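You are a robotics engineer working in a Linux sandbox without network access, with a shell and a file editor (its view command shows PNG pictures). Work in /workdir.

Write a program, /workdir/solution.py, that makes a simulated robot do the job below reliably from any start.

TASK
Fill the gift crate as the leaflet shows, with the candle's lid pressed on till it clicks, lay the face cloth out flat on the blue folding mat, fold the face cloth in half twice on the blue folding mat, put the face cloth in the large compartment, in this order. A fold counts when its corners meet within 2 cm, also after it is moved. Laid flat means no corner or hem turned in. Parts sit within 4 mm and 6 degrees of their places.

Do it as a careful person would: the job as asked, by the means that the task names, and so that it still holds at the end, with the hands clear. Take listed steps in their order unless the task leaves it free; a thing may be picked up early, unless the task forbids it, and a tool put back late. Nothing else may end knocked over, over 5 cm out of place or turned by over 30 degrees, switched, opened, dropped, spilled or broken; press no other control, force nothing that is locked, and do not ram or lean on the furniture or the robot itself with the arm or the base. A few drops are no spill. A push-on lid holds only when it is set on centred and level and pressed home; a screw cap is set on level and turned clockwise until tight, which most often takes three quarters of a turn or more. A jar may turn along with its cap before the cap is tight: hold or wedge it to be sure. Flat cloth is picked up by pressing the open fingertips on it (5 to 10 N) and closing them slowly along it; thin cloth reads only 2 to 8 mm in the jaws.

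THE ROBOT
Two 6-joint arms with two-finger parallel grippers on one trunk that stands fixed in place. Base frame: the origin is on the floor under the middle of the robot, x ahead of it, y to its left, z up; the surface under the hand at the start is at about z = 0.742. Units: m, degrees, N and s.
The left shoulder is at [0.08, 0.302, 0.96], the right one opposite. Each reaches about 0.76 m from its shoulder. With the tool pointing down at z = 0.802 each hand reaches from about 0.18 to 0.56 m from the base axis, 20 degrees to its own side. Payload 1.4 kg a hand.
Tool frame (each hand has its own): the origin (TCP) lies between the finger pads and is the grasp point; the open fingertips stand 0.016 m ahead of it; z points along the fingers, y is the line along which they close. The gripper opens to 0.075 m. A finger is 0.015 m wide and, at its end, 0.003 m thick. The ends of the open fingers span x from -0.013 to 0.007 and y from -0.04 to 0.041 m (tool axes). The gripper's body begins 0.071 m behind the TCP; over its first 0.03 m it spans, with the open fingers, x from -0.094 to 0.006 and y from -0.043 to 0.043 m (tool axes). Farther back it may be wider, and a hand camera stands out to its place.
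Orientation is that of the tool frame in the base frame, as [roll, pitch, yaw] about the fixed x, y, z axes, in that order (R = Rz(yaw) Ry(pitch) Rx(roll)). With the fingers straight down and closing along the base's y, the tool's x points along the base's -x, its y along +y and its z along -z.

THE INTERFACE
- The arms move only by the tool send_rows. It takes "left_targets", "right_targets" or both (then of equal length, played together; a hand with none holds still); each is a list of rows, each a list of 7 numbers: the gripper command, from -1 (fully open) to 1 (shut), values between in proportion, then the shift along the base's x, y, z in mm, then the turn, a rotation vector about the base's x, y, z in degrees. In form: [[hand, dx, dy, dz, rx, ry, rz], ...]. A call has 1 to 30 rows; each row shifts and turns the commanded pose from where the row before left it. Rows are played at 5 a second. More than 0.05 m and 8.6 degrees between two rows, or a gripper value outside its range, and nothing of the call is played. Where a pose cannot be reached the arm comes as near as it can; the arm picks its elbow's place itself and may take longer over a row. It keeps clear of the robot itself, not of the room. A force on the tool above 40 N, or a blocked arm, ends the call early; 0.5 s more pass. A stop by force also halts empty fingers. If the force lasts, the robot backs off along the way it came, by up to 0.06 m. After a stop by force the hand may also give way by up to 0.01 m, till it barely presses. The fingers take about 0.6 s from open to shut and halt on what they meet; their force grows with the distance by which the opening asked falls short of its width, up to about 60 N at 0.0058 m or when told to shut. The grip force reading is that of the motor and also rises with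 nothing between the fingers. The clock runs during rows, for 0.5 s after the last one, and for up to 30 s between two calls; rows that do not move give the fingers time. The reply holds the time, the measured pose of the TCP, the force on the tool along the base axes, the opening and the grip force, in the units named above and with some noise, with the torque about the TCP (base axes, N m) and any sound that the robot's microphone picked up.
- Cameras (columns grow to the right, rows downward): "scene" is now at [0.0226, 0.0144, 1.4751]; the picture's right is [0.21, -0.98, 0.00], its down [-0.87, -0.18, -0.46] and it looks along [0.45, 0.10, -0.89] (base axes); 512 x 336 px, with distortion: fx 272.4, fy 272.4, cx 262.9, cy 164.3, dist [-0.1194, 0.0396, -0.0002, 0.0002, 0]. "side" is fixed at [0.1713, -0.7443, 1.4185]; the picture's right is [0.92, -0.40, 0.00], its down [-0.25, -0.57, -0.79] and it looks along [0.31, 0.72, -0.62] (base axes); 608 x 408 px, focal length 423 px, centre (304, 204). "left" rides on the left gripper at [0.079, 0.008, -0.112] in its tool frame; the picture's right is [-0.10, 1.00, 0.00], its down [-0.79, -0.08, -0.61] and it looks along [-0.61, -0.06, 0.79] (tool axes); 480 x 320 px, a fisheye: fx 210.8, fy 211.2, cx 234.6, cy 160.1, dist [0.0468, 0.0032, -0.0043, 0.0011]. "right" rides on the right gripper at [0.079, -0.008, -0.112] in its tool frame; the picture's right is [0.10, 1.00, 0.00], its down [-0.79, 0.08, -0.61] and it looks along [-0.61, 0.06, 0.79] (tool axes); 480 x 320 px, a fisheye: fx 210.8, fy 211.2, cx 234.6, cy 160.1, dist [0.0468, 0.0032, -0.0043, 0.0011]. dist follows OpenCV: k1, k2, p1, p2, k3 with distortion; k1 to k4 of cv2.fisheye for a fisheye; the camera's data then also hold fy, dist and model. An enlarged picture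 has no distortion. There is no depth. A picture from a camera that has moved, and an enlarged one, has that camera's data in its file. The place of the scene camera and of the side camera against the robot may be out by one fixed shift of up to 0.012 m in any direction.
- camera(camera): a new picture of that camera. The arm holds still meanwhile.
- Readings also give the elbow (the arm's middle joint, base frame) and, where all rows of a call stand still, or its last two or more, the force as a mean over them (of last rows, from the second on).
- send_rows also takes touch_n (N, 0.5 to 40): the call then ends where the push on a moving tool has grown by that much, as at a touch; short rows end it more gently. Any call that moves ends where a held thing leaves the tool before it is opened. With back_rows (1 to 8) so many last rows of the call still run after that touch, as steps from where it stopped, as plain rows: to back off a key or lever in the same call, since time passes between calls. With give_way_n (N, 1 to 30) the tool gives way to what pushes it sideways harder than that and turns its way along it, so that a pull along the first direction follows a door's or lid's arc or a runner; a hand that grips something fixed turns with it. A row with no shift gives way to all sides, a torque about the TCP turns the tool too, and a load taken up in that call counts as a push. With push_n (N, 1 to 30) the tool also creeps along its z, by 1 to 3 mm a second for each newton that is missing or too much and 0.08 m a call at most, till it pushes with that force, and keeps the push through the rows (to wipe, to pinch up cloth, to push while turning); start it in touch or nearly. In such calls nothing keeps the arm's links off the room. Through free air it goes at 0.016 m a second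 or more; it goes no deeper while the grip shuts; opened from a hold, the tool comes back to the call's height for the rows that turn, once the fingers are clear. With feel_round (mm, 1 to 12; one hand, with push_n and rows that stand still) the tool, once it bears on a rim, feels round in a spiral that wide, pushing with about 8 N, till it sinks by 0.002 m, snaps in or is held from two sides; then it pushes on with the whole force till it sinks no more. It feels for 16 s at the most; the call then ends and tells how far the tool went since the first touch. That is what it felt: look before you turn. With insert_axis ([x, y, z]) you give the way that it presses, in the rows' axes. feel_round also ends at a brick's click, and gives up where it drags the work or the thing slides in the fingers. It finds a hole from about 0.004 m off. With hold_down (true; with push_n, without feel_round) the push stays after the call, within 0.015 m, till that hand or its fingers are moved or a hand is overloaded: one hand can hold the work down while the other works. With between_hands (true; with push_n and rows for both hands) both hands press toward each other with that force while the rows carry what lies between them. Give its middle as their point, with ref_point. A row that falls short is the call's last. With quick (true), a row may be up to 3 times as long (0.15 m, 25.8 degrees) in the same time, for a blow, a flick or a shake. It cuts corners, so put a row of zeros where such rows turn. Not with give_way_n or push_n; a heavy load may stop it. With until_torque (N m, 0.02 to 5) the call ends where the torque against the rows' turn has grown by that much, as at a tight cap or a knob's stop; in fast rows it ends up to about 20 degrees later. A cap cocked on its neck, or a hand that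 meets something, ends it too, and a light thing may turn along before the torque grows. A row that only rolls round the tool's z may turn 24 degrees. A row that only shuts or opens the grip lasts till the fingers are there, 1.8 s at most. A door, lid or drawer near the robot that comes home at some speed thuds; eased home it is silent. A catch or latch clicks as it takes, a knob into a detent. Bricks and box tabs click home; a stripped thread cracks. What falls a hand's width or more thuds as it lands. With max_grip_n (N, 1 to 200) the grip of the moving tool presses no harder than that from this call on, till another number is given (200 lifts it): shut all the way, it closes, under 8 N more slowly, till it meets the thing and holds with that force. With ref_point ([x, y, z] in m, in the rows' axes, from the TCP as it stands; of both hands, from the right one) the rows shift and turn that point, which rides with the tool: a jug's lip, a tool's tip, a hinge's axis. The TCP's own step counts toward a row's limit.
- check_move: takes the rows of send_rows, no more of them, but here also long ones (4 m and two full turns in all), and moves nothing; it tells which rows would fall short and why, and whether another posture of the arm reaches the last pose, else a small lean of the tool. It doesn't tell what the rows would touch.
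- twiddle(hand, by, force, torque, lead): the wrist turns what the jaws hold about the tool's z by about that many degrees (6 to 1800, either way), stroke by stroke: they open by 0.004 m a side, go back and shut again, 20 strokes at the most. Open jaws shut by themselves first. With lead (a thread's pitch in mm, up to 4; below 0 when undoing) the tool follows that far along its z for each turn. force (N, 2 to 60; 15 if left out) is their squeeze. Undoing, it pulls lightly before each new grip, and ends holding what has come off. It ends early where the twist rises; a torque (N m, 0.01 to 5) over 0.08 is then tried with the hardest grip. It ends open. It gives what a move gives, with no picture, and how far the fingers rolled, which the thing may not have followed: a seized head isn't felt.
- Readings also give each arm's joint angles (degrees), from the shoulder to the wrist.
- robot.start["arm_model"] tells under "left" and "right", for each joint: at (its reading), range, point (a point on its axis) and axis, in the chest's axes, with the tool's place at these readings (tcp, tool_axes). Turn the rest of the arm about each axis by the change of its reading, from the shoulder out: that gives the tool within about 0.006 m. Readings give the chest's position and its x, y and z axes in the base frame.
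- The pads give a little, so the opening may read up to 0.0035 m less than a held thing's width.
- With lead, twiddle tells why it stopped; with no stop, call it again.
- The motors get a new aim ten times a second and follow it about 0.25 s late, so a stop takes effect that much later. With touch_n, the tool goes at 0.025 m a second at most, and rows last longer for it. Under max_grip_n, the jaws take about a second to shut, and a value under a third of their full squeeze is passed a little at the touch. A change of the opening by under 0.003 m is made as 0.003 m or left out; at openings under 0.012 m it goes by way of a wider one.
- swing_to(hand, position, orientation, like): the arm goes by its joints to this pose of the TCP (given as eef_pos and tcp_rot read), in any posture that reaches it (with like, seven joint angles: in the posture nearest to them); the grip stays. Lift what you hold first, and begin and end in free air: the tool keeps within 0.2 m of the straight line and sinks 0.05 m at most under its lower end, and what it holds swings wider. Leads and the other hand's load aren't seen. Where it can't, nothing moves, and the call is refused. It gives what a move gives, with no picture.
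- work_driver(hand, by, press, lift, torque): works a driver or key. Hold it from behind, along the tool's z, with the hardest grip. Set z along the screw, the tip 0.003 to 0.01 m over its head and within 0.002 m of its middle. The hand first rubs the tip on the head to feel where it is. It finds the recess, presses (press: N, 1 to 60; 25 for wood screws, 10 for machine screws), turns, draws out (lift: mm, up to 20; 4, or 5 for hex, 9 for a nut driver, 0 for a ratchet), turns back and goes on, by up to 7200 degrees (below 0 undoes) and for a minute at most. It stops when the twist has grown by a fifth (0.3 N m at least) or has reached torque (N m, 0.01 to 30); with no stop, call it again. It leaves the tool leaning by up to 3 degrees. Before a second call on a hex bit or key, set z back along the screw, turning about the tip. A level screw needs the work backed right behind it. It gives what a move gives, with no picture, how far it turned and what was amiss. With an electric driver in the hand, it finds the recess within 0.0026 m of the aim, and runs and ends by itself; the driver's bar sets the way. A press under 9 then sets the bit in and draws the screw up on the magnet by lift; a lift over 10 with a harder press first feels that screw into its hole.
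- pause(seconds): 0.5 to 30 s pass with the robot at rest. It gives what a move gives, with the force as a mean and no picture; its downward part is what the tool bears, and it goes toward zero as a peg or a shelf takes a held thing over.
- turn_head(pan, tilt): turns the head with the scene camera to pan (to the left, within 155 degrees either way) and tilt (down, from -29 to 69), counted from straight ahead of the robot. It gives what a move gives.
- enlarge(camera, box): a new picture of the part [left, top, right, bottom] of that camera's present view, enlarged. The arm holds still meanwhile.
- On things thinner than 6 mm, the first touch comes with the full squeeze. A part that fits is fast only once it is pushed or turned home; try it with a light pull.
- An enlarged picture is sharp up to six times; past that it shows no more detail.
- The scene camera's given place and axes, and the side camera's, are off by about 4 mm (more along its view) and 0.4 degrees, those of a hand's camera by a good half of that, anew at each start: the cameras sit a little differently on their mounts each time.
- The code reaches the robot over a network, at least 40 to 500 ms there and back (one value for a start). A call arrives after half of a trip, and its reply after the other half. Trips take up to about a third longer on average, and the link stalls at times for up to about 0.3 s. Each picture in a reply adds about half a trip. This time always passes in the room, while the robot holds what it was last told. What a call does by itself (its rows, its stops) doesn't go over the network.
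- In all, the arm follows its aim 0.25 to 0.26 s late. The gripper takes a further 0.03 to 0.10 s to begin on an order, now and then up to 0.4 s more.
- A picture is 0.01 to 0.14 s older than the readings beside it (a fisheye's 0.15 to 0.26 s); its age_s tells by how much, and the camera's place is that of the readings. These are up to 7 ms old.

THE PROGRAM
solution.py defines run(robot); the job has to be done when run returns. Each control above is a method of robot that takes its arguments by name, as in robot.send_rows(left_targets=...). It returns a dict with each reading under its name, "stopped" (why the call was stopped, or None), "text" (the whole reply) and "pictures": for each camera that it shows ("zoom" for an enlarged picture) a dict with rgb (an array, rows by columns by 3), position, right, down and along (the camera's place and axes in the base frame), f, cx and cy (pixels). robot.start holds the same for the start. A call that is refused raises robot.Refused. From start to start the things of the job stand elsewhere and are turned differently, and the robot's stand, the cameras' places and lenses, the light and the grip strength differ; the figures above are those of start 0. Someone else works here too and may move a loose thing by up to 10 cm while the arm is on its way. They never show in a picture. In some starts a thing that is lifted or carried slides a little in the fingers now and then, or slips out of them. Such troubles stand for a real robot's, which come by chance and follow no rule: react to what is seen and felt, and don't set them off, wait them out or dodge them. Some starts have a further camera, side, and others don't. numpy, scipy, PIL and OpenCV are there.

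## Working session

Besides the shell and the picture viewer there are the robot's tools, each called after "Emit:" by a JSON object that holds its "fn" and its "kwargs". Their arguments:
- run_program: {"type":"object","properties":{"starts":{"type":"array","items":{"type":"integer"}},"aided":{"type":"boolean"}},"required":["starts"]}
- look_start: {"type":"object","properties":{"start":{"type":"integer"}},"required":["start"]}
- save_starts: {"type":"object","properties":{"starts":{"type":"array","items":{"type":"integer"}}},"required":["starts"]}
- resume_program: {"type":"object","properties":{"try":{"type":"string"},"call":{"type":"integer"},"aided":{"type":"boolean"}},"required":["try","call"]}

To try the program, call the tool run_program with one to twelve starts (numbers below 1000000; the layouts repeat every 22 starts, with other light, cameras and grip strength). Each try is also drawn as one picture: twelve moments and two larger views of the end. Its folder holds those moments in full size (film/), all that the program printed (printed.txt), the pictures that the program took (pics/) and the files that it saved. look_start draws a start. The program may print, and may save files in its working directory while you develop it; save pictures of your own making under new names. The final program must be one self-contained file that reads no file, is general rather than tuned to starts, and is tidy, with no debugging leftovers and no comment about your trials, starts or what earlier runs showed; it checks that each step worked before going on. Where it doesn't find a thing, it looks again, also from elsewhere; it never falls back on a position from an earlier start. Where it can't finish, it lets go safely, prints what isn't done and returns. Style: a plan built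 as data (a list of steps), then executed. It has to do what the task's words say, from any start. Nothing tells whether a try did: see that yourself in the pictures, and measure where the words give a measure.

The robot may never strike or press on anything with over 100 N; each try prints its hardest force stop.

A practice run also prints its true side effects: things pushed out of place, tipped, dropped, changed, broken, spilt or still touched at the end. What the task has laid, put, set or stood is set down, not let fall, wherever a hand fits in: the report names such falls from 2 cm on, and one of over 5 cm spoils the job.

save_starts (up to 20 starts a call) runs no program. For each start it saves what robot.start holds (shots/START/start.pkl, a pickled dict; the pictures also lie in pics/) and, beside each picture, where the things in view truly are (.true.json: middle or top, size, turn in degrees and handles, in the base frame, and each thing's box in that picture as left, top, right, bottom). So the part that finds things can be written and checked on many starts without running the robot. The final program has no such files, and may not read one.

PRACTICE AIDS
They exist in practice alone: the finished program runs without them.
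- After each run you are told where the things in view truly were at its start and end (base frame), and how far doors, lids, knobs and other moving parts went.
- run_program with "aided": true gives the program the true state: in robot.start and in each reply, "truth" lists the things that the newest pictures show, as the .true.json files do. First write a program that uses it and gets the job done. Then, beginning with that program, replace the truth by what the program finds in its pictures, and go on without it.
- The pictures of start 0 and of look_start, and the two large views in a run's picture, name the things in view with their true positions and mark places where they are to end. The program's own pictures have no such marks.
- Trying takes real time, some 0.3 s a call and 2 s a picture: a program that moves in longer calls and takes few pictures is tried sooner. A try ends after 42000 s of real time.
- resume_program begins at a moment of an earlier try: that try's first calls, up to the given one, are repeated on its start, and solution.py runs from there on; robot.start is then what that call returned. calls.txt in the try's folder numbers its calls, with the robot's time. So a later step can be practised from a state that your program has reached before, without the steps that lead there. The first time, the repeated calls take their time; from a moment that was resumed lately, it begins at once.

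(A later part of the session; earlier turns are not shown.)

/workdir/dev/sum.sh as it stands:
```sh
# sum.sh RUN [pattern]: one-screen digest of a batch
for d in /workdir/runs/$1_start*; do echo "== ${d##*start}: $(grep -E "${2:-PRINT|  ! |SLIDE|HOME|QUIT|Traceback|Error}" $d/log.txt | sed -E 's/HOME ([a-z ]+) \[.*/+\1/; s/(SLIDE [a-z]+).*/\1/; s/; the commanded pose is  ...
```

Emit:
{"fn": "run_program", "kwargs": {"starts": [508,510,511,512,513,515,519,521,523,524,526,528], "aided": true}}

```text
start 508: the program ran to its end; ended at 199 s after 119 calls; force stops 0; side effects: none; picture: runs/040_start508/film.png
truly, at the start (base frame, m): crate divider middle [0.449, -0.425, 0.771], turned 16.0 degrees; cork insert middle [0.763, -0.239, 0.753], turned -32.0 degrees; shower gel bottle middle [0.683, 0.18, 0.781], turned -94.0 degrees; lotion bottle middle [0.539, 0.352, 0.781], turned -173.0 degrees; lip balm stick middle [0.556, 0.415, 0.774], turned 67.0 degrees; bath salts jar middle [0.701, 0.359, 0.771], turned -90.0 degrees; travel candle middle [0.635, 0.474, 0.762], turned -21.0 degrees; candle lid middle [0.501, 0.478, 0.746], turned -23.0 degrees; face cloth middle [0.382, 0.375, 0.761], its own corners [[0.411, 0.445, 0.748], [0.327, 0.389, 0.743], [0.354, 0.234, 0.745], [0.475, 0.428, 0.744]], 33% lying open; blue folding mat top [0.48, 0.065, 0.742], turned -90.0 degrees; large compartment top [0.445, -0.23, 0.745], turned -90.0 degrees; gift crate middle [0.48, -0.23, 0.763], turned -90.0 degrees
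truly, at the end (base frame, m): crate divider middle [0.546, -0.232, 0.772], turned 90.0 degrees; cork insert middle [0.583, -0.233, 0.759], turned -90.0 degrees; shower gel bottle middle [0.683, 0.18, 0.781], turned -94.0 degrees; lotion bottle middle [0.539, 0.352, 0.781], turned -173.0 degrees; lip balm stick middle [0.556, 0.415, 0.774], turned 67.0 degrees; bath salts jar middle [0.701, 0.359, 0.771], turned -90.0 degrees; travel candle middle [0.635, 0.474, 0.762], turned -21.0 degrees; candle lid middle [0.501, 0.478, 0.746], turned -23.0 degrees; face cloth middle [0.382, 0.375, 0.761], its own corners [[0.411, 0.445, 0.748], [0.327, 0.389, 0.743], [0.354, 0.234, 0.745], [0.475, 0.428, 0.744]], 33% lying open; blue folding mat top [0.48, 0.065, 0.742], turned -90.0 degrees; large compartment top [0.445, -0.231, 0.745], turned -90.0 degrees; divider holder middle [0.449, -0.425, 0.748], turned 16.0 degrees; gift crate middle [0.48, -0.231, 0.763], turned -90.0 degrees

start 510: the program ran to its end; ended at 216 s after 148 calls; force stops 0; side effects: none; picture: runs/040_start510/film.png
truly, at the start (base frame, m): crate divider middle [0.415, -0.34, 0.771], turned 13.0 degrees; cork insert middle [0.642, -0.291, 0.753], turned 92.0 degrees; shower gel bottle middle [0.642, 0.187, 0.781], turned -109.0 degrees; lotion bottle middle [0.687, 0.447, 0.781], turned 56.0 degrees; lip balm stick middle [0.506, 0.582, 0.774], turned 130.0 degrees; bath salts jar middle [0.635, 0.273, 0.771], turned 27.0 degrees; travel candle middle [0.491, 0.372, 0.762], turned 54.0 degrees; candle lid middle [0.652, 0.387, 0.746], turned 9.0 degrees; face cloth middle [0.321, 0.353, 0.763], its own corners [[0.355, 0.423, 0.743], [0.277, 0.366, 0.743],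 [0.286, 0.217, 0.745], [0.427, 0.383, 0.745]], 32% lying open; blue folding mat top [0.43, 0.115, 0.742], turned -90.0 degrees; large compartment top [0.395, -0.18, 0.745], turned -90.0 degrees; gift crate middle [0.43, -0.18, 0.763], turned -90.0 degrees; divider holder middle [0.415, -0.34, 0.748], turned 13.0 degrees
truly, at the end (base frame, m): crate divider middle [0.45, -0.382, 0.752], turned 23.0 degrees; cork insert middle [0.642, -0.291, 0.753], turned 92.0 degrees; shower gel bottle middle [0.642, 0.187, 0.781], turned -109.0 degrees; lotion bottle middle [0.687, 0.447, 0.781], turned 56.0 degrees; lip balm stick middle [0.506, 0.582, 0.774], turned 130.0 degrees; bath salts jar middle [0.635, 0.273, 0.771], turned 27.0 degrees; travel candle middle [0.491, 0.372, 0.762], turned 54.0 degrees; candle lid middle [0.652, 0.387, 0.746], turned 9.0 degrees; face cloth middle [0.321, 0.353, 0.763], its own corners [[0.355, 0.423, 0.743], [0.277, 0.366, 0.743], [0.286, 0.217, 0.745], [0.427, 0.383, 0.745]], 32% lying open; blue folding mat top [0.43, 0.115, 0.742], turned -90.0 degrees; large compartment top [0.395, -0.18, 0.745], turned -90.0 degrees; divider holder middle [0.415, -0.34, 0.748], turned 13.0 degrees; gift crate middle [0.43, -0.18, 0.763], turned -90.0 degrees

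start 511: the program ran to its end; ended at 188 s after 135 calls; force stops 0; side effects: none; picture: runs/040_start511/film.png
truly, at the start (base frame, m): crate divider middle [0.431, -0.557, 0.771], turned 18.0 degrees; cork insert middle [0.651, -0.485, 0.753], turned 31.0 degrees; shower gel bottle middle [0.52, 0.181, 0.781], turned -59.0 degrees; lotion bottle middle [0.526, 0.246, 0.781], turned 22.0 degrees; lip balm stick middle [0.532, 0.124, 0.774], turned 76.0 degrees; bath salts jar middle [0.586, 0.14, 0.771], turned -144.0 degrees; travel candle middle [0.46, 0.131, 0.762], turned -120.0 degrees; candle lid middle [0.451, 0.233, 0.746], turned -2.0 degrees; face cloth middle [0.263, 0.195, 0.761], its own corners [[0.291, 0.268, 0.747], [0.21, 0.211, 0.743], [0.222, 0.062, 0.745], [0.36, 0.241, 0.745]], 33% lying open; blue folding mat top [0.38, -0.085, 0.742], turned -90.0 degrees; large compartment top [0.345, -0.38, 0.745], turned -90.0 degrees; gift crate middle [0.38, -0.38, 0.763], turned -90.0 degrees
truly, at the end (base frame, m): crate divider middle [0.446, -0.378, 0.772], turned 90.0 degrees; cork insert middle [0.651, -0.485, 0.753], turned 31.0 degrees; shower gel bottle middle [0.52, 0.181, 0.781], turned -59.0 degrees; lotion bottle middle [0.526, 0.246, 0.781], turned 22.0 degrees; lip balm stick middle [0.532, 0.124, 0.774], turned 76.0 degrees; bath salts jar middle [0.586, 0.14, 0.771], turned -144.0 degrees; travel candle middle [0.46, 0.131, 0.762], turned -120.0 degrees; candle lid middle [0.451, 0.233, 0.746], turned -2.0 degrees; face cloth middle [0.263, 0.195, 0.761], its own corners [[0.291, 0.268, 0.747], [0.21, 0.211, 0.743], [0.222, 0.062, 0.745], [0.36, 0.241, 0.745]], 33% lying open; blue folding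 mat top [0.38, -0.085, 0.742], turned -90.0 degrees; large compartment top [0.346, -0.38, 0.745], turned -90.0 degrees; gift crate middle [0.381, -0.38, 0.763], turned -90.0 degrees; divider holder middle [0.432, -0.558, 0.748], turned 18.0 degrees; purple ribbon spool middle [0.338, 0.845, 0.77], turned -90.0 degrees; spool holder middle [0.39, 0.845, 0.747], turned 0.0 degrees

start 512: the program ran to its end; ended at 150 s after 95 calls; force stops 0; side effects: none; picture: runs/040_start512/film.png
truly, at the start (base frame, m): crate divider middle [0.491, -0.414, 0.771], turned -17.0 degrees; cork insert middle [0.766, -0.209, 0.753], turned -171.0 degrees; shower gel bottle middle [0.643, 0.303, 0.781], turned -177.0 degrees; lotion bottle middle [0.716, 0.438, 0.781], turned -16.0 degrees; lip balm stick middle [0.533, 0.373, 0.774], turned -174.0 degrees; bath salts jar middle [0.697, 0.184, 0.771], turned -45.0 degrees; travel candle middle [0.556, 0.29, 0.762], turned -104.0 degrees; candle lid middle [0.702, 0.284, 0.746], turned -54.0 degrees; face cloth middle [0.365, 0.35, 0.763], its own corners [[0.411, 0.401, 0.743], [0.32, 0.369, 0.743], [0.309, 0.222, 0.743], [0.469, 0.378, 0.744]], 31% lying open; blue folding mat top [0.48, 0.065, 0.742], turned -90.0 degrees; large compartment top [0.445, -0.23, 0.745], turned -90.0 degrees; gift crate middle [0.48, -0.23, 0.763], turned -90.0 degrees
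truly, at the end (base frame, m): crate divider middle [0.545, -0.23, 0.772], turned 90.0 degrees; cork insert middle [0.583, -0.23, 0.759], turned -90.0 degrees; shower gel bottle middle [0.643, 0.303, 0.781], turned -177.0 degrees; lotion bottle middle [0.716, 0.438, 0.781], turned -16.0 degrees; lip balm stick middle [0.533, 0.373, 0.774], turned -174.0 degrees; bath salts jar middle [0.697, 0.184, 0.771], turned -45.0 degrees; travel candle middle [0.556, 0.29, 0.762], turned -104.0 degrees; candle lid middle [0.702, 0.284, 0.746], turned -54.0 degrees; face cloth middle [0.365, 0.35, 0.763], its own corners [[0.411, 0.401, 0.743], [0.32, 0.369, 0.743], [0.309, 0.222, 0.743], [0.469, 0.378, 0.744]], 31% lying open; blue folding mat top [0.48, 0.065, 0.742], turned -90.0 degrees; large compartment top [0.445, -0.23, 0.745], turned -90.0 degrees; divider holder middle [0.491, -0.414, 0.748], turned -17.0 degrees; gift crate middle [0.48, -0.23, 0.763], turned -90.0 degrees

start 513: the program ran to its end; ended at 146 s after 87 calls; force stops 0; side effects: none; picture: runs/040_start513/film.png
truly, at the start (base frame, m): crate divider middle [0.467, -0.516, 0.771], turned 16.0 degrees; cork insert middle [0.721, -0.439, 0.753], turned -53.0 degrees; shower gel bottle middle [0.657, 0.296, 0.781], turned 41.0 degrees; lotion bottle middle [0.585, 0.409, 0.781], turned 53.0 degrees; lip balm stick middle [0.567, 0.256, 0.774], turned -76.0 degrees; bath salts jar middle [0.603, 0.209, 0.771], turned 86.0 degrees; travel candle middle [0.696, 0.026, 0.762], turned -3.0 degrees; candle lid middle [0.526, 0.198, 0.746], turned 0.0 degrees; face cloth middle [0.367, 0.273, 0.762], its own corners [[0.399, 0.346, 0.743], [0.318, 0.29, 0.743], [0.327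, 0.138, 0.743], [0.47, 0.311, 0.744]], 33% lying open; blue folding mat top [0.48, -0.035, 0.742], turned -90.0 degrees; large compartment top [0.445, -0.33, 0.745], turned -90.0 degrees; gift crate middle [0.48, -0.33, 0.763], turned -90.0 degrees
truly, at the end (base frame, m): crate divider middle [0.545, -0.329, 0.772], turned 90.0 degrees; cork insert middle [0.721, -0.439, 0.753], turned -53.0 degrees; shower gel bottle middle [0.657, 0.296, 0.781], turned 41.0 degrees; lotion bottle middle [0.585, 0.409, 0.781], turned 53.0 degrees; lip balm stick middle [0.567, 0.256, 0.774], turned -76.0 degrees; bath salts jar middle [0.603, 0.209, 0.771], turned 86.0 degrees; travel candle middle [0.696, 0.026, 0.762], turned -3.0 degrees; candle lid middle [0.526, 0.198, 0.746], turned 0.0 degrees; face cloth middle [0.367, 0.273, 0.762], its own corners [[0.399, 0.346, 0.743], [0.318, 0.29, 0.743], [0.327, 0.138, 0.743], [0.47, 0.311, 0.744]], 33% lying open; blue folding mat top [0.48, -0.035, 0.742], turned -90.0 degrees; large compartment top [0.445, -0.33, 0.745], turned -90.0 degrees; divider holder middle [0.467, -0.516, 0.748], turned 16.0 degrees; gift crate middle [0.48, -0.33, 0.763], turned -90.0 degrees

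start 515: the program ran to its end; ended at 176 s after 101 calls; force stops 0; side effects: none; picture: runs/040_start515/film.png
truly, at the start (base frame, m): crate divider middle [0.441, -0.428, 0.771], turned 5.0 degrees; cork insert middle [0.747, -0.381, 0.753], turned -156.0 degrees; shower gel bottle middle [0.566, 0.204, 0.781], turned -168.0 degrees; lotion bottle middle [0.656, 0.24, 0.781], turned 2.0 degrees; lip balm stick middle [0.513, 0.265, 0.774], turned 69.0 degrees; bath salts jar middle [0.589, 0.319, 0.771], turned -40.0 degrees; travel candle middle [0.424, 0.47, 0.762], turned 136.0 degrees; candle lid middle [0.688, 0.123, 0.746], turned -75.0 degrees; face cloth middle [0.386, 0.272, 0.761], its own corners [[0.414, 0.344, 0.748], [0.332, 0.286, 0.743], [0.359, 0.132, 0.745], [0.481, 0.324, 0.745]], 34% lying open; blue folding mat top [0.48, 0.015, 0.742], turned -90.0 degrees; large compartment top [0.445, -0.28, 0.745], turned -90.0 degrees; gift crate middle [0.48, -0.28, 0.763], turned -90.0 degrees
truly, at the end (base frame, m): crate divider middle [0.547, -0.284, 0.772], turned 89.0 degrees; cork insert middle [0.585, -0.285, 0.759], turned -91.0 degrees; shower gel bottle middle [0.566, 0.204, 0.781], turned -168.0 degrees; lotion bottle middle [0.656, 0.24, 0.781], turned 2.0 degrees; lip balm stick middle [0.513, 0.265, 0.774], turned 69.0 degrees; bath salts jar middle [0.589, 0.319, 0.771], turned -40.0 degrees; travel candle middle [0.424, 0.47, 0.762], turned 136.0 degrees; candle lid middle [0.688, 0.123, 0.746], turned -75.0 degrees; face cloth middle [0.386, 0.272, 0.761], its own corners [[0.414, 0.344, 0.748], [0.332, 0.286, 0.743], [0.359, 0.132, 0.745], [0.481, 0.324, 0.745]], 34% lying open; blue folding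 mat top [0.48, 0.015, 0.742], turned -90.0 degrees; large compartment top [0.447, -0.282, 0.745], turned -91.0 degrees; divider holder middle [0.442, -0.43, 0.748], turned 5.0 degrees; gift crate middle [0.482, -0.282, 0.763], turned -91.0 degrees

start 519: the program ran to its end; ended at 327 s after 172 calls; force stops 0; side effects: none; picture: runs/040_start519/film.png
truly, at the start (base frame, m): crate divider middle [0.524, -0.565, 0.771], turned -5.0 degrees; cork insert middle [0.786, -0.465, 0.753], turned -167.0 degrees; shower gel bottle middle [0.522, 0.387, 0.781], turned -131.0 degrees; lotion bottle middle [0.713, 0.278, 0.781], turned 52.0 degrees; lip balm stick middle [0.703, 0.21, 0.774], turned 68.0 degrees; bath salts jar middle [0.656, 0.131, 0.771], turned -142.0 degrees; travel candle middle [0.592, 0.277, 0.762], turned -68.0 degrees; candle lid middle [0.719, -0.077, 0.746], turned -7.0 degrees; face cloth middle [0.48, 0.156, 0.761], its own corners [[0.507, 0.229, 0.747], [0.427, 0.169, 0.743], [0.452, 0.016, 0.745], [0.577, 0.206, 0.747]], 34% lying open; blue folding mat top [0.53, -0.085, 0.742], turned -90.0 degrees; large compartment top [0.495, -0.38, 0.745], turned -90.0 degrees; gift crate middle [0.53, -0.38, 0.763], turned -90.0 degrees
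truly, at the end (base frame, m): crate divider middle [0.554, -0.382, 0.772], turned 90.0 degrees; cork insert middle [0.593, -0.381, 0.759], turned -90.0 degrees; shower gel bottle middle [0.522, 0.387, 0.781], turned -131.0 degrees; lotion bottle middle [0.713, 0.278, 0.781], turned 52.0 degrees; lip balm stick middle [0.703, 0.21, 0.774], turned 68.0 degrees; bath salts jar middle [0.656, 0.131, 0.771], turned -142.0 degrees; travel candle middle [0.592, 0.277, 0.762], turned -68.0 degrees; candle lid middle [0.719, -0.077, 0.746], turned -7.0 degrees; face cloth middle [0.48, 0.156, 0.761], its own corners [[0.507, 0.229, 0.747], [0.427, 0.169, 0.743], [0.452, 0.016, 0.745], [0.577, 0.206, 0.747]], 34% lying open; blue folding mat top [0.53, -0.085, 0.742], turned -90.0 degrees; large compartment top [0.454, -0.382, 0.745], turned -90.0 degrees; gift crate middle [0.489, -0.382, 0.763], turned -90.0 degrees; divider holder middle [0.524, -0.567, 0.748], turned -4.0 degrees

start 521: the program ran to its end; ended at 120 s after 84 calls; force stops 0; side effects: none; picture: runs/040_start521/film.png
truly, at the start (base frame, m): crate divider middle [0.37, -0.395, 0.771], turned 25.0 degrees; cork insert middle [0.616, -0.265, 0.753], turned -85.0 degrees; shower gel bottle middle [0.654, 0.181, 0.781], turned 132.0 degrees; lotion bottle middle [0.712, 0.244, 0.781], turned 22.0 degrees; lip balm stick middle [0.694, 0.373, 0.774], turned -142.0 degrees; bath salts jar middle [0.471, 0.449, 0.771], turned -6.0 degrees; travel candle middle [0.496, 0.292, 0.762], turned 90.0 degrees; candle lid middle [0.591, 0.34, 0.746], turned -40.0 degrees; face cloth middle [0.313, 0.328, 0.762], its own corners [[0.33, 0.402, 0.743], [0.26, 0.329, 0.743],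 [0.316, 0.188, 0.745], [0.394, 0.396, 0.746]], 33% lying open; blue folding mat top [0.43, 0.065, 0.742], turned -90.0 degrees; large compartment top [0.395, -0.23, 0.745], turned -90.0 degrees; gift crate middle [0.43, -0.23, 0.763], turned -90.0 degrees; divider holder middle [0.37, -0.395, 0.748], turned 25.0 degrees
truly, at the end (base frame, m): crate divider middle [0.496, -0.234, 0.772], turned 90.0 degrees; cork insert middle [0.532, -0.233, 0.759], turned -91.0 degrees; shower gel bottle middle [0.654, 0.181, 0.781], turned 132.0 degrees; lotion bottle middle [0.712, 0.244, 0.781], turned 22.0 degrees; lip balm stick middle [0.694, 0.373, 0.774], turned -142.0 degrees; bath salts jar middle [0.471, 0.449, 0.771], turned -6.0 degrees; travel candle middle [0.496, 0.292, 0.762], turned 90.0 degrees; candle lid middle [0.591, 0.34, 0.746], turned -40.0 degrees; face cloth middle [0.313, 0.328, 0.762], its own corners [[0.33, 0.402, 0.743], [0.26, 0.329, 0.743], [0.316, 0.188, 0.745], [0.394, 0.396, 0.746]], 33% lying open; blue folding mat top [0.43, 0.065, 0.742], turned -90.0 degrees; large compartment top [0.395, -0.232, 0.745], turned -90.0 degrees; divider holder middle [0.373, -0.399, 0.748], turned 25.0 degrees; gift crate middle [0.43, -0.232, 0.763], turned -90.0 degrees

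start 523: the program ran to its end; ended at 214 s after 119 calls; force stops 0; side effects: none; picture: runs/040_start523/film.png
truly, at the start (base frame, m): crate divider middle [0.352, -0.366, 0.771], turned -34.0 degrees; cork insert middle [0.623, -0.171, 0.753], turned -92.0 degrees; shower gel bottle middle [0.673, 0.47, 0.781], turned 6.0 degrees; lotion bottle middle [0.625, 0.446, 0.781], turned 174.0 degrees; lip balm stick middle [0.634, 0.047, 0.774], turned -66.0 degrees; bath salts jar middle [0.495, 0.51, 0.771], turned -9.0 degrees; travel candle middle [0.492, 0.364, 0.762], turned -140.0 degrees; candle lid middle [0.612, 0.351, 0.746], turned 76.0 degrees; face cloth middle [0.325, 0.433, 0.762], its own corners [[0.366, 0.499, 0.748], [0.275, 0.455, 0.743], [0.275, 0.3, 0.743], [0.417, 0.466, 0.746]], 33% lying open; blue folding mat top [0.43, 0.115, 0.742], turned -90.0 degrees; large compartment top [0.395, -0.18, 0.745], turned -90.0 degrees; divider holder middle [0.352, -0.366, 0.748], turned -34.0 degrees; gift crate middle [0.43, -0.18, 0.763], turned -90.0 degrees
truly, at the end (base frame, m): crate divider middle [0.495, -0.181, 0.772], turned 90.0 degrees; cork insert middle [0.532, -0.18, 0.759], turned -90.0 degrees; shower gel bottle middle [0.673, 0.47, 0.781], turned 6.0 degrees; lotion bottle middle [0.625, 0.446, 0.781], turned 174.0 degrees; lip balm stick middle [0.634, 0.047, 0.774], turned -66.0 degrees; bath salts jar middle [0.495, 0.51, 0.771], turned -9.0 degrees; travel candle middle [0.492, 0.364, 0.762], turned -140.0 degrees; candle lid middle [0.612, 0.351, 0.746], turned 76.0 degrees; face cloth middle [0.325, 0.433, 0.762], its own corners [[0.366, 0.499, 0.748], [0.275, 0.455, 0.743], [0.275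, 0.3, 0.743], [0.417, 0.466, 0.746]], 33% lying open; blue folding mat top [0.43, 0.115, 0.742], turned -90.0 degrees; large compartment top [0.395, -0.18, 0.745], turned -90.0 degrees; divider holder middle [0.353, -0.365, 0.748], turned -34.0 degrees; gift crate middle [0.43, -0.18, 0.763], turned -90.0 degrees

start 524: the program ran to its end; ended at 113 s after 86 calls; force stops 0; side effects: none; picture: runs/040_start524/film.png
truly, at the start (base frame, m): crate divider middle [0.381, -0.426, 0.771], turned 18.0 degrees; cork insert middle [0.617, -0.228, 0.753], turned -86.0 degrees; shower gel bottle middle [0.676, 0.306, 0.781], turned 138.0 degrees; lotion bottle middle [0.706, 0.385, 0.781], turned 106.0 degrees; lip balm stick middle [0.473, 0.322, 0.774], turned -75.0 degrees; bath salts jar middle [0.518, 0.416, 0.771], turned 121.0 degrees; travel candle middle [0.625, 0.124, 0.762], turned 118.0 degrees; candle lid middle [0.608, 0.432, 0.746], turned -34.0 degrees; face cloth middle [0.32, 0.368, 0.762], its own corners [[0.359, 0.428, 0.743], [0.27, 0.386, 0.743], [0.28, 0.232, 0.745], [0.42, 0.409, 0.744]], 33% lying open; blue folding mat top [0.43, 0.065, 0.742], turned -90.0 degrees; large compartment top [0.395, -0.23, 0.745], turned -90.0 degrees; gift crate middle [0.43, -0.23, 0.763], turned -90.0 degrees; divider holder middle [0.381, -0.426, 0.748], turned 18.0 degrees
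truly, at the end (base frame, m): crate divider middle [0.495, -0.231, 0.772], turned 90.0 degrees; cork insert middle [0.534, -0.232, 0.759], turned -91.0 degrees; shower gel bottle middle [0.676, 0.306, 0.781], turned 138.0 degrees; lotion bottle middle [0.706, 0.385, 0.781], turned 106.0 degrees; lip balm stick middle [0.473, 0.322, 0.774], turned -75.0 degrees; bath salts jar middle [0.518, 0.416, 0.771], turned 121.0 degrees; travel candle middle [0.625, 0.124, 0.762], turned 118.0 degrees; candle lid middle [0.608, 0.432, 0.746], turned -34.0 degrees; face cloth middle [0.32, 0.368, 0.762], its own corners [[0.359, 0.428, 0.743], [0.27, 0.386, 0.743], [0.28, 0.232, 0.745], [0.42, 0.409, 0.744]], 33% lying open; blue folding mat top [0.43, 0.065, 0.742], turned -90.0 degrees; large compartment top [0.395, -0.23, 0.745], turned -90.0 degrees; divider holder middle [0.381, -0.426, 0.748], turned 18.0 degrees; gift crate middle [0.43, -0.231, 0.763], turned -90.0 degrees

start 526: the program ran to its end; ended at 248 s after 132 calls; force stops 0; side effects: bath insert is still touched; picture: runs/040_start526/film.png
truly, at the start (base frame, m): crate divider middle [0.392, -0.374, 0.771], turned -21.0 degrees; cork insert middle [0.617, -0.142, 0.753], turned -93.0 degrees; shower gel bottle middle [0.521, 0.357, 0.781], turned -173.0 degrees; lotion bottle middle [0.573, 0.482, 0.781], turned 116.0 degrees; lip balm stick middle [0.754, 0.431, 0.774], turned 150.0 degrees; bath salts jar middle [0.48, 0.448, 0.771], turned 104.0 degrees; travel candle middle [0.619, 0.313, 0.762], turned 176.0 degrees; candle lid middle [0.606, 0.416, 0.746], turned -136.0 degrees; face cloth middle [0.343, 0.455, 0.762], its own corners [[0.386, 0.506, 0.743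], [0.294, 0.478, 0.743], [0.286, 0.324, 0.743], [0.449, 0.489, 0.744]], 33% lying open; blue folding mat top [0.43, 0.115, 0.742], turned -90.0 degrees; large compartment top [0.395, -0.18, 0.745], turned -90.0 degrees; gift crate middle [0.43, -0.18, 0.763], turned -90.0 degrees; divider holder middle [0.392, -0.374, 0.748], turned -21.0 degrees
truly, at the end (base frame, m): crate divider middle [0.496, -0.182, 0.772], turned 90.0 degrees; cork insert middle [0.656, -0.174, 0.753], turned -93.0 degrees; shower gel bottle middle [0.521, 0.357, 0.781], turned -173.0 degrees; lotion bottle middle [0.573, 0.482, 0.781], turned 116.0 degrees; lip balm stick middle [0.754, 0.431, 0.774], turned 150.0 degrees; bath salts jar middle [0.48, 0.448, 0.771], turned 104.0 degrees; travel candle middle [0.619, 0.313, 0.762], turned 176.0 degrees; candle lid middle [0.606, 0.416, 0.746], turned -136.0 degrees; face cloth middle [0.343, 0.455, 0.762], its own corners [[0.386, 0.506, 0.743], [0.294, 0.478, 0.743], [0.286, 0.324, 0.743], [0.449, 0.489, 0.744]], 33% lying open; blue folding mat top [0.43, 0.115, 0.742], turned -90.0 degrees; large compartment top [0.395, -0.181, 0.745], turned -90.0 degrees; gift crate middle [0.43, -0.181, 0.763], turned -90.0 degrees; divider holder middle [0.392, -0.374, 0.748], turned -22.0 degrees; leaflet middle [0.789, 0.126, 0.873], turned -97.0 degrees

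start 528: the program ran to its end; ended at 169 s after 117 calls; force stops 0; side effects: none; picture: runs/040_start528/film.png
truly, at the start (base frame, m): crate divider middle [0.47, -0.42, 0.771], turned -6.0 degrees; cork insert middle [0.565, -0.241, 0.753], turned -93.0 degrees; shower gel bottle middle [0.505, 0.464, 0.781], turned 76.0 degrees; lotion bottle middle [0.594, 0.139, 0.781], turned 96.0 degrees; lip balm stick middle [0.532, 0.416, 0.774], turned -127.0 degrees; bath salts jar middle [0.447, 0.369, 0.771], turned -123.0 degrees; travel candle middle [0.525, 0.34, 0.762], turned -117.0 degrees; candle lid middle [0.573, 0.076, 0.746], turned -23.0 degrees; face cloth middle [0.268, 0.43, 0.761], its own corners [[0.309, 0.496, 0.746], [0.219, 0.451, 0.743], [0.213, 0.299, 0.743], [0.375, 0.462, 0.745]], 34% lying open; blue folding mat top [0.38, 0.065, 0.742], turned -90.0 degrees; large compartment top [0.345, -0.23, 0.745], turned -90.0 degrees; gift crate middle [0.38, -0.23, 0.763], turned -90.0 degrees
truly, at the end (base frame, m): crate divider middle [0.446, -0.234, 0.772], turned 90.0 degrees; cork insert middle [0.485, -0.235, 0.759], turned -90.0 degrees; shower gel bottle middle [0.505, 0.464, 0.781], turned 76.0 degrees; lotion bottle middle [0.594, 0.139, 0.781], turned 96.0 degrees; lip balm stick middle [0.532, 0.416, 0.774], turned -127.0 degrees; bath salts jar middle [0.447, 0.369, 0.771], turned -123.0 degrees; travel candle middle [0.525, 0.34, 0.762], turned -117.0 degrees; candle lid middle [0.573, 0.076, 0.746], turned -23.0 degrees; face cloth middle [0.268, 0.43, 0.761], its own corners [[0.309, 0.496, 0.746], [0.219, 0.451, 0.743], [0.213, 0.299, 0.743], [0.375, 0.462, 0.745]], 34% lying open; blue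 folding mat top [0.38, 0.065, 0.742], turned -90.0 degrees; large compartment top [0.346, -0.233, 0.745], turned -90.0 degrees; divider holder middle [0.47, -0.42, 0.748], turned -5.0 degrees; gift crate middle [0.381, -0.233, 0.763], turned -90.0 degrees
```

```bash
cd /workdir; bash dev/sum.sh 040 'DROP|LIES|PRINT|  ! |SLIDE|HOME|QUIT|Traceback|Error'
```

```text
== 508: [23 29s] LIES divider rel crate [ -31. -195. 31.] yaw 16.0 tilt 0 [0.745, 0.797] [56 76s] +divider [56 76s] LIES insert rel crate [283. -8. 13.] yaw -32.0 tilt 0 [0.74, 0.766] [56 76s] SLIDE insert [63 96s] LIES insert rel crate [ 249. -113. 13.] yaw -21.0 tilt 0 [0.74, 0.766] [72 116s] LIES insert rel crate [-109. 212. 15.] yaw 1.0 tilt 0 [0.742, 0.768] [78 131s] DROP insert right row 5 of 22 at [ 0.455 -0.064 0.868] [78 131s] PRINT insert: a hand was stopped on its way: the held thing left the tool [94 139s] LIES insert rel crate [-80. 201. 15.] yaw -7.0 tilt 0 [0.742, 0.768] [119 198s] +insert 
== 510: [23 27s] LIES divider rel crate [ -15. -160. 31.] yaw 13.0 tilt 0 [0.745, 0.797] [29 44s] DROP divider right row 5 of 17 at [ 0.442 -0.29 0.856] [29 44s] PRINT divider: a hand was stopped on its way: the held thing left the tool [44 51s] LIES divider rel crate [ 19. -200. 13.] yaw 20.0 tilt 113 [0.74, 0.765] [47 69s] PRINT divider: the hand did not get to the divider [52 74s] LIES divider rel crate [ 19. -200. 13.] yaw 20.0 tilt 113 [0.74, 0.765] [55 83s] PRINT divider: the hand did not get to the divider [60 88s] LIES divider rel crate [ 19. -200. 13.] yaw 20.0 tilt 113 [0.74, 0.765] [63 97s] PRINT divider: the hand did not get to the divider [77 102s] LIES divider rel crate [ 19. -200. 13.] yaw 20.0 tilt 113 [0.74, 0.765] [80 122s] PRINT divider: the hand did not get to the divider [94 127s] LIES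 divider rel crate [ 19. -200. 13.] yaw 20.0 tilt 113 [0.74, 0.765] [97 146s] PRINT divider: the hand did not get to the divider [111 151s] LIES divider rel crate [ 19. -200. 13.] yaw 20.0 tilt 113 [0.74, 0.765] [114 169s] PRINT divider: the hand did not get to the divider [128 174s] LIES divider rel crate [ 19. -200. 13.] yaw 20.0 tilt 113 [0.74, 0.765] [131 192s] PRINT divider: the hand did not get to the divider [145 198s] LIES divider rel crate [ 20. -202. 12.] yaw 23.0 tilt 112 [0.74, 0.765] [148 216s] PRINT divider: the hand did not get to the divider [148 216s] QUIT 
== 511: [31 24s] LIES divider rel crate [ 51. -177. 31.] yaw 18.0 tilt 0 [0.745, 0.797] [37 47s] DROP divider right row 12 of 22 at [ 0.435 -0.387 0.856] [37 47s] PRINT divider: a hand was stopped on its way: the held thing left the tool [52 54s] LIES divider rel crate [ 82. -29. 35.] yaw -36.0 tilt 81 [0.746, 0.804] [57 73s] ! stopped in row 5 (right hand): the held thing left the tool [] [57 73s] PRINT divider: a hand was stopped on its way: stopped in row 5 (right hand): the held thing left the tool [72 78s] LIES divider rel crate [101. -29. 39.] yaw -35.0 tilt 80 [0.746, 0.812] [93 126s] LIES divider rel crate [-12. 378. 28.] yaw -50.0 tilt 0 [0.742, 0.794] [98 139s] ! stopped in row 11 (right hand): the held thing left the tool [] [98 139s] PRINT divider: a hand was stopped on its way: stopped in row 11 (right hand): the held thing left the tool [113 146s] LIES divider rel crate [ 28. 296. 28.] yaw -87.0 tilt 0 [0.742, 0.794] [135 188s] +divider 
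== 512: [23 26s] LIES divider rel crate [ 11. -184. 31.] yaw -17.0 tilt 0 [0.745, 0.797] [44 58s] +divider [44 58s] LIES insert rel crate [286. 21. 13.] yaw -171.0 tilt 0 [0.74, 0.766] [44 58s] SLIDE insert [51 76s] LIES insert rel crate [247. -88. 13.] yaw -158.0 tilt 0 [0.74, 0.766] [57 91s] DROP insert right row 11 of 21 at [ 0.389 -0.034 0.841] [57 91s] PRINT insert: a hand was stopped on its way: the held thing left the tool [74 98s] LIES insert rel crate [ 41. 193. 15.] yaw -132.0 tilt 0 [0.742, 0.768] [95 150s] +insert 
== 513: [23 27s] LIES divider rel crate [ -13. -186. 31.] yaw 16.0 tilt 0 [0.745, 0.797] [29 45s] DROP divider right row 15 of 22 at [ 0.537 -0.3 0.856] [29 45s] PRINT divider: a hand was stopped on its way: the held thing left the tool [44 53s] LIES divider rel crate [ 76. -16. 31.] yaw -71.0 tilt 94 [0.746, 0.796] [66 113s] LIES divider rel crate [-111. 335. 28.] yaw 140.0 tilt 180 [0.742, 0.794] [87 145s] +divider 
== 515: [23 30s] LIES divider rel crate [ -39. -148. 31.] yaw 5.0 tilt 0 [0.745, 0.797] [44 65s] +divider [44 65s] LIES insert rel crate [267. -99. 13.] yaw -156.0 tilt 0 [0.74, 0.766] [53 86s] LIES insert rel crate [-112. 273. 15.] yaw -120.0 tilt 0 [0.742, 0.768] [59 103s] DROP insert right row 14 of 18 at [ 0.575 -0.274 0.842] [59 103s] PRINT insert: a hand was stopped on its way: the held thing left the tool [76 111s] LIES insert rel crate [100. -3. 39.] yaw -92.0 tilt 13 [0.746, 0.812] [101 175s] +insert 
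== 519: [23 25s] LIES divider rel crate [ -6. -185. 31.] yaw -5.0 tilt 0 [0.745, 0.797] [23 25s] SLIDE crate [30 42s] LIES divider rel crate [ 35. -184. 31.] yaw -5.0 tilt 0 [0.745, 0.797] [40 62s] LIES divider rel crate [-71. 315. 28.] yaw 120.0 tilt 0 [0.742, 0.794] [61 89s] +divider [61 89s] LIES insert rel crate [297. -83. 13.] yaw -167.0 tilt 0 [0.74, 0.766] [61 89s] SLIDE insert [68 108s] LIES insert rel crate [ 200. -144. 13.] yaw -161.0 tilt 0 [0.74, 0.766] [75 123s] DROP insert right row 6 of 22 at [ 0.591 -0.294 0.861] [75 123s] PRINT insert: a hand was stopped on its way: the held thing left the tool [89 130s] LIES insert rel crate [187. 27. 43.] yaw -163.0 tilt 18 [0.74, 0.826] [118 194s] LIES insert rel crate [-56. 309. 15.] yaw 140.0 tilt 180 [0.742, 0.768] [146 264s] LIES insert rel crate [-70. 315. 15.] yaw 130.0 tilt 0 [0.742, 0.768] [155 301s] LIES insert rel crate [-69. 314. 15.] yaw -60.0 tilt 0 [0.742, 0.768] [172 327s] +insert 
== 521: [23 25s] LIES divider rel crate [ -60. -165. 31.] yaw 25.0 tilt 0 [0.745, 0.797] [44 56s] +divider [44 56s] LIES insert rel crate [186. -33. 13.] yaw -85.0 tilt 0 [0.74, 0.766] [51 70s] DROP insert right row 2 of 11 at [ 0.577 -0.232 0.865] [51 70s] PRINT insert: a hand was stopped on its way: the held thing left the tool [67 77s] LIES insert rel crate [195. -32. 13.] yaw -86.0 tilt 0 [0.74, 0.766] [84 120s] +insert 
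== 523: [23 32s] LIES divider rel crate [ -78. -186. 31.] yaw -34.0 tilt 0 [0.745, 0.797] [56 86s] +divider [56 86s] LIES insert rel crate [193. 9. 13.] yaw -92.0 tilt 0 [0.74, 0.766] [62 101s] DROP insert right row 3 of 11 at [ 0.541 -0.223 0.861] [62 101s] PRINT insert: a hand was stopped on its way: the held thing left the tool [77 109s] LIES insert rel crate [198. 11. 13.] yaw -92.0 tilt 0 [0.74, 0.766] [79 133s] PRINT insert: the insert is no longer where it was [93 140s] LIES insert rel crate [244. 37. 13.] yaw -93.0 tilt 0 [0.74, 0.766] [102 183s] LIES insert rel crate [-70. 214. 15.] yaw -59.0 tilt 0 [0.742, 0.768] [119 212s] +insert 
== 524: [23 24s] LIES divider rel crate [ -49. -196. 31.] yaw 18.0 tilt 0 [0.745, 0.797] [47 54s] +divider [47 54s] LIES insert rel crate [187. 2. 13.] yaw -86.0 tilt 0 [0.74, 0.766] [53 66s] DROP insert right row 2 of 11 at [ 0.574 -0.211 0.868] [53 66s] PRINT insert: a hand was stopped on its way: the held thing left the tool [69 73s] LIES insert rel crate [199. 4. 13.] yaw -87.0 tilt 0 [0.74, 0.766] [86 113s] +insert 
== 526: [23 29s] LIES divider rel crate [ -38. -194. 31.] yaw -21.0 tilt 0 [0.745, 0.797] [44 64s] +divider [44 64s] LIES insert rel crate [187. 39. 13.] yaw -93.0 tilt 0 [0.74, 0.766] [50 78s] DROP insert right row 5 of 11 at [ 0.528 -0.221 0.846] [50 78s] PRINT insert: a hand was stopped on its way: the held thing left the tool [65 86s] LIES insert rel crate [191. 39. 13.] yaw -93.0 tilt 0 [0.74, 0.766] [65 86s] SLIDE insert [68 112s] PRINT insert: the hand did not get to the insert [74 120s] LIES insert rel crate [214. 12. 13.] yaw -93.0 tilt 180 [0.74, 0.766] [74 120s] SLIDE insert [77 131s] PRINT insert: the hand did not get to the insert [83 139s] LIES insert rel crate [219. 11. 13.] yaw -93.0 tilt 180 [0.74,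 0.766] [83 139s] SLIDE insert [86 150s] PRINT insert: the hand did not get to the insert [92 158s] LIES insert rel crate [220. 10. 13.] yaw -92.0 tilt 180 [0.74, 0.766] [92 158s] SLIDE insert [95 169s] PRINT insert: the hand did not get to the insert [101 176s] LIES insert rel crate [227. 10. 13.] yaw -92.0 tilt 180 [0.74, 0.766] [101 176s] SLIDE insert [104 188s] PRINT insert: the hand did not get to the insert [106 191s] ! None ["right hand out of reach, approached as far as the arm can: row 1 (row 1: the arm can't take that pose from thi [111 198s] LIES insert rel crate [226. 9. 13.] yaw -93.0 tilt 180 [0.74, 0.766] [111 198s] SLIDE insert [114 208s] PRINT insert: the hand did not get to the insert [120 218s] LIES insert rel crate [226. 7. 13.] yaw -93.0 tilt 180 [0.74, 0.766] [120 218s] SLIDE insert [123 228s] PRINT insert: the hand did not get to the insert [129 237s] LIES insert rel crate [226. 7. 13.] yaw -93.0 tilt 180 [0.74, 0.766] [129 237s] SLIDE insert [132 248s] PRINT insert: the hand did not get to the insert [132 248s] QUIT 
== 528: [23 30s] LIES divider rel crate [ 90. -190. 31.] yaw -6.0 tilt 0 [0.745, 0.797] [80 106s] +divider [80 106s] LIES insert rel crate [184. -8. 13.] yaw -93.0 tilt 0 [0.74, 0.766] [86 120s] DROP insert right row 2 of 11 at [ 0.534 -0.22 0.863] [86 120s] PRINT insert: a hand was stopped on its way: the held thing left the tool [100 128s] LIES insert rel crate [197. -6. 13.] yaw -92.0 tilt 0 [0.74, 0.766] [117 168s] +insert 
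```

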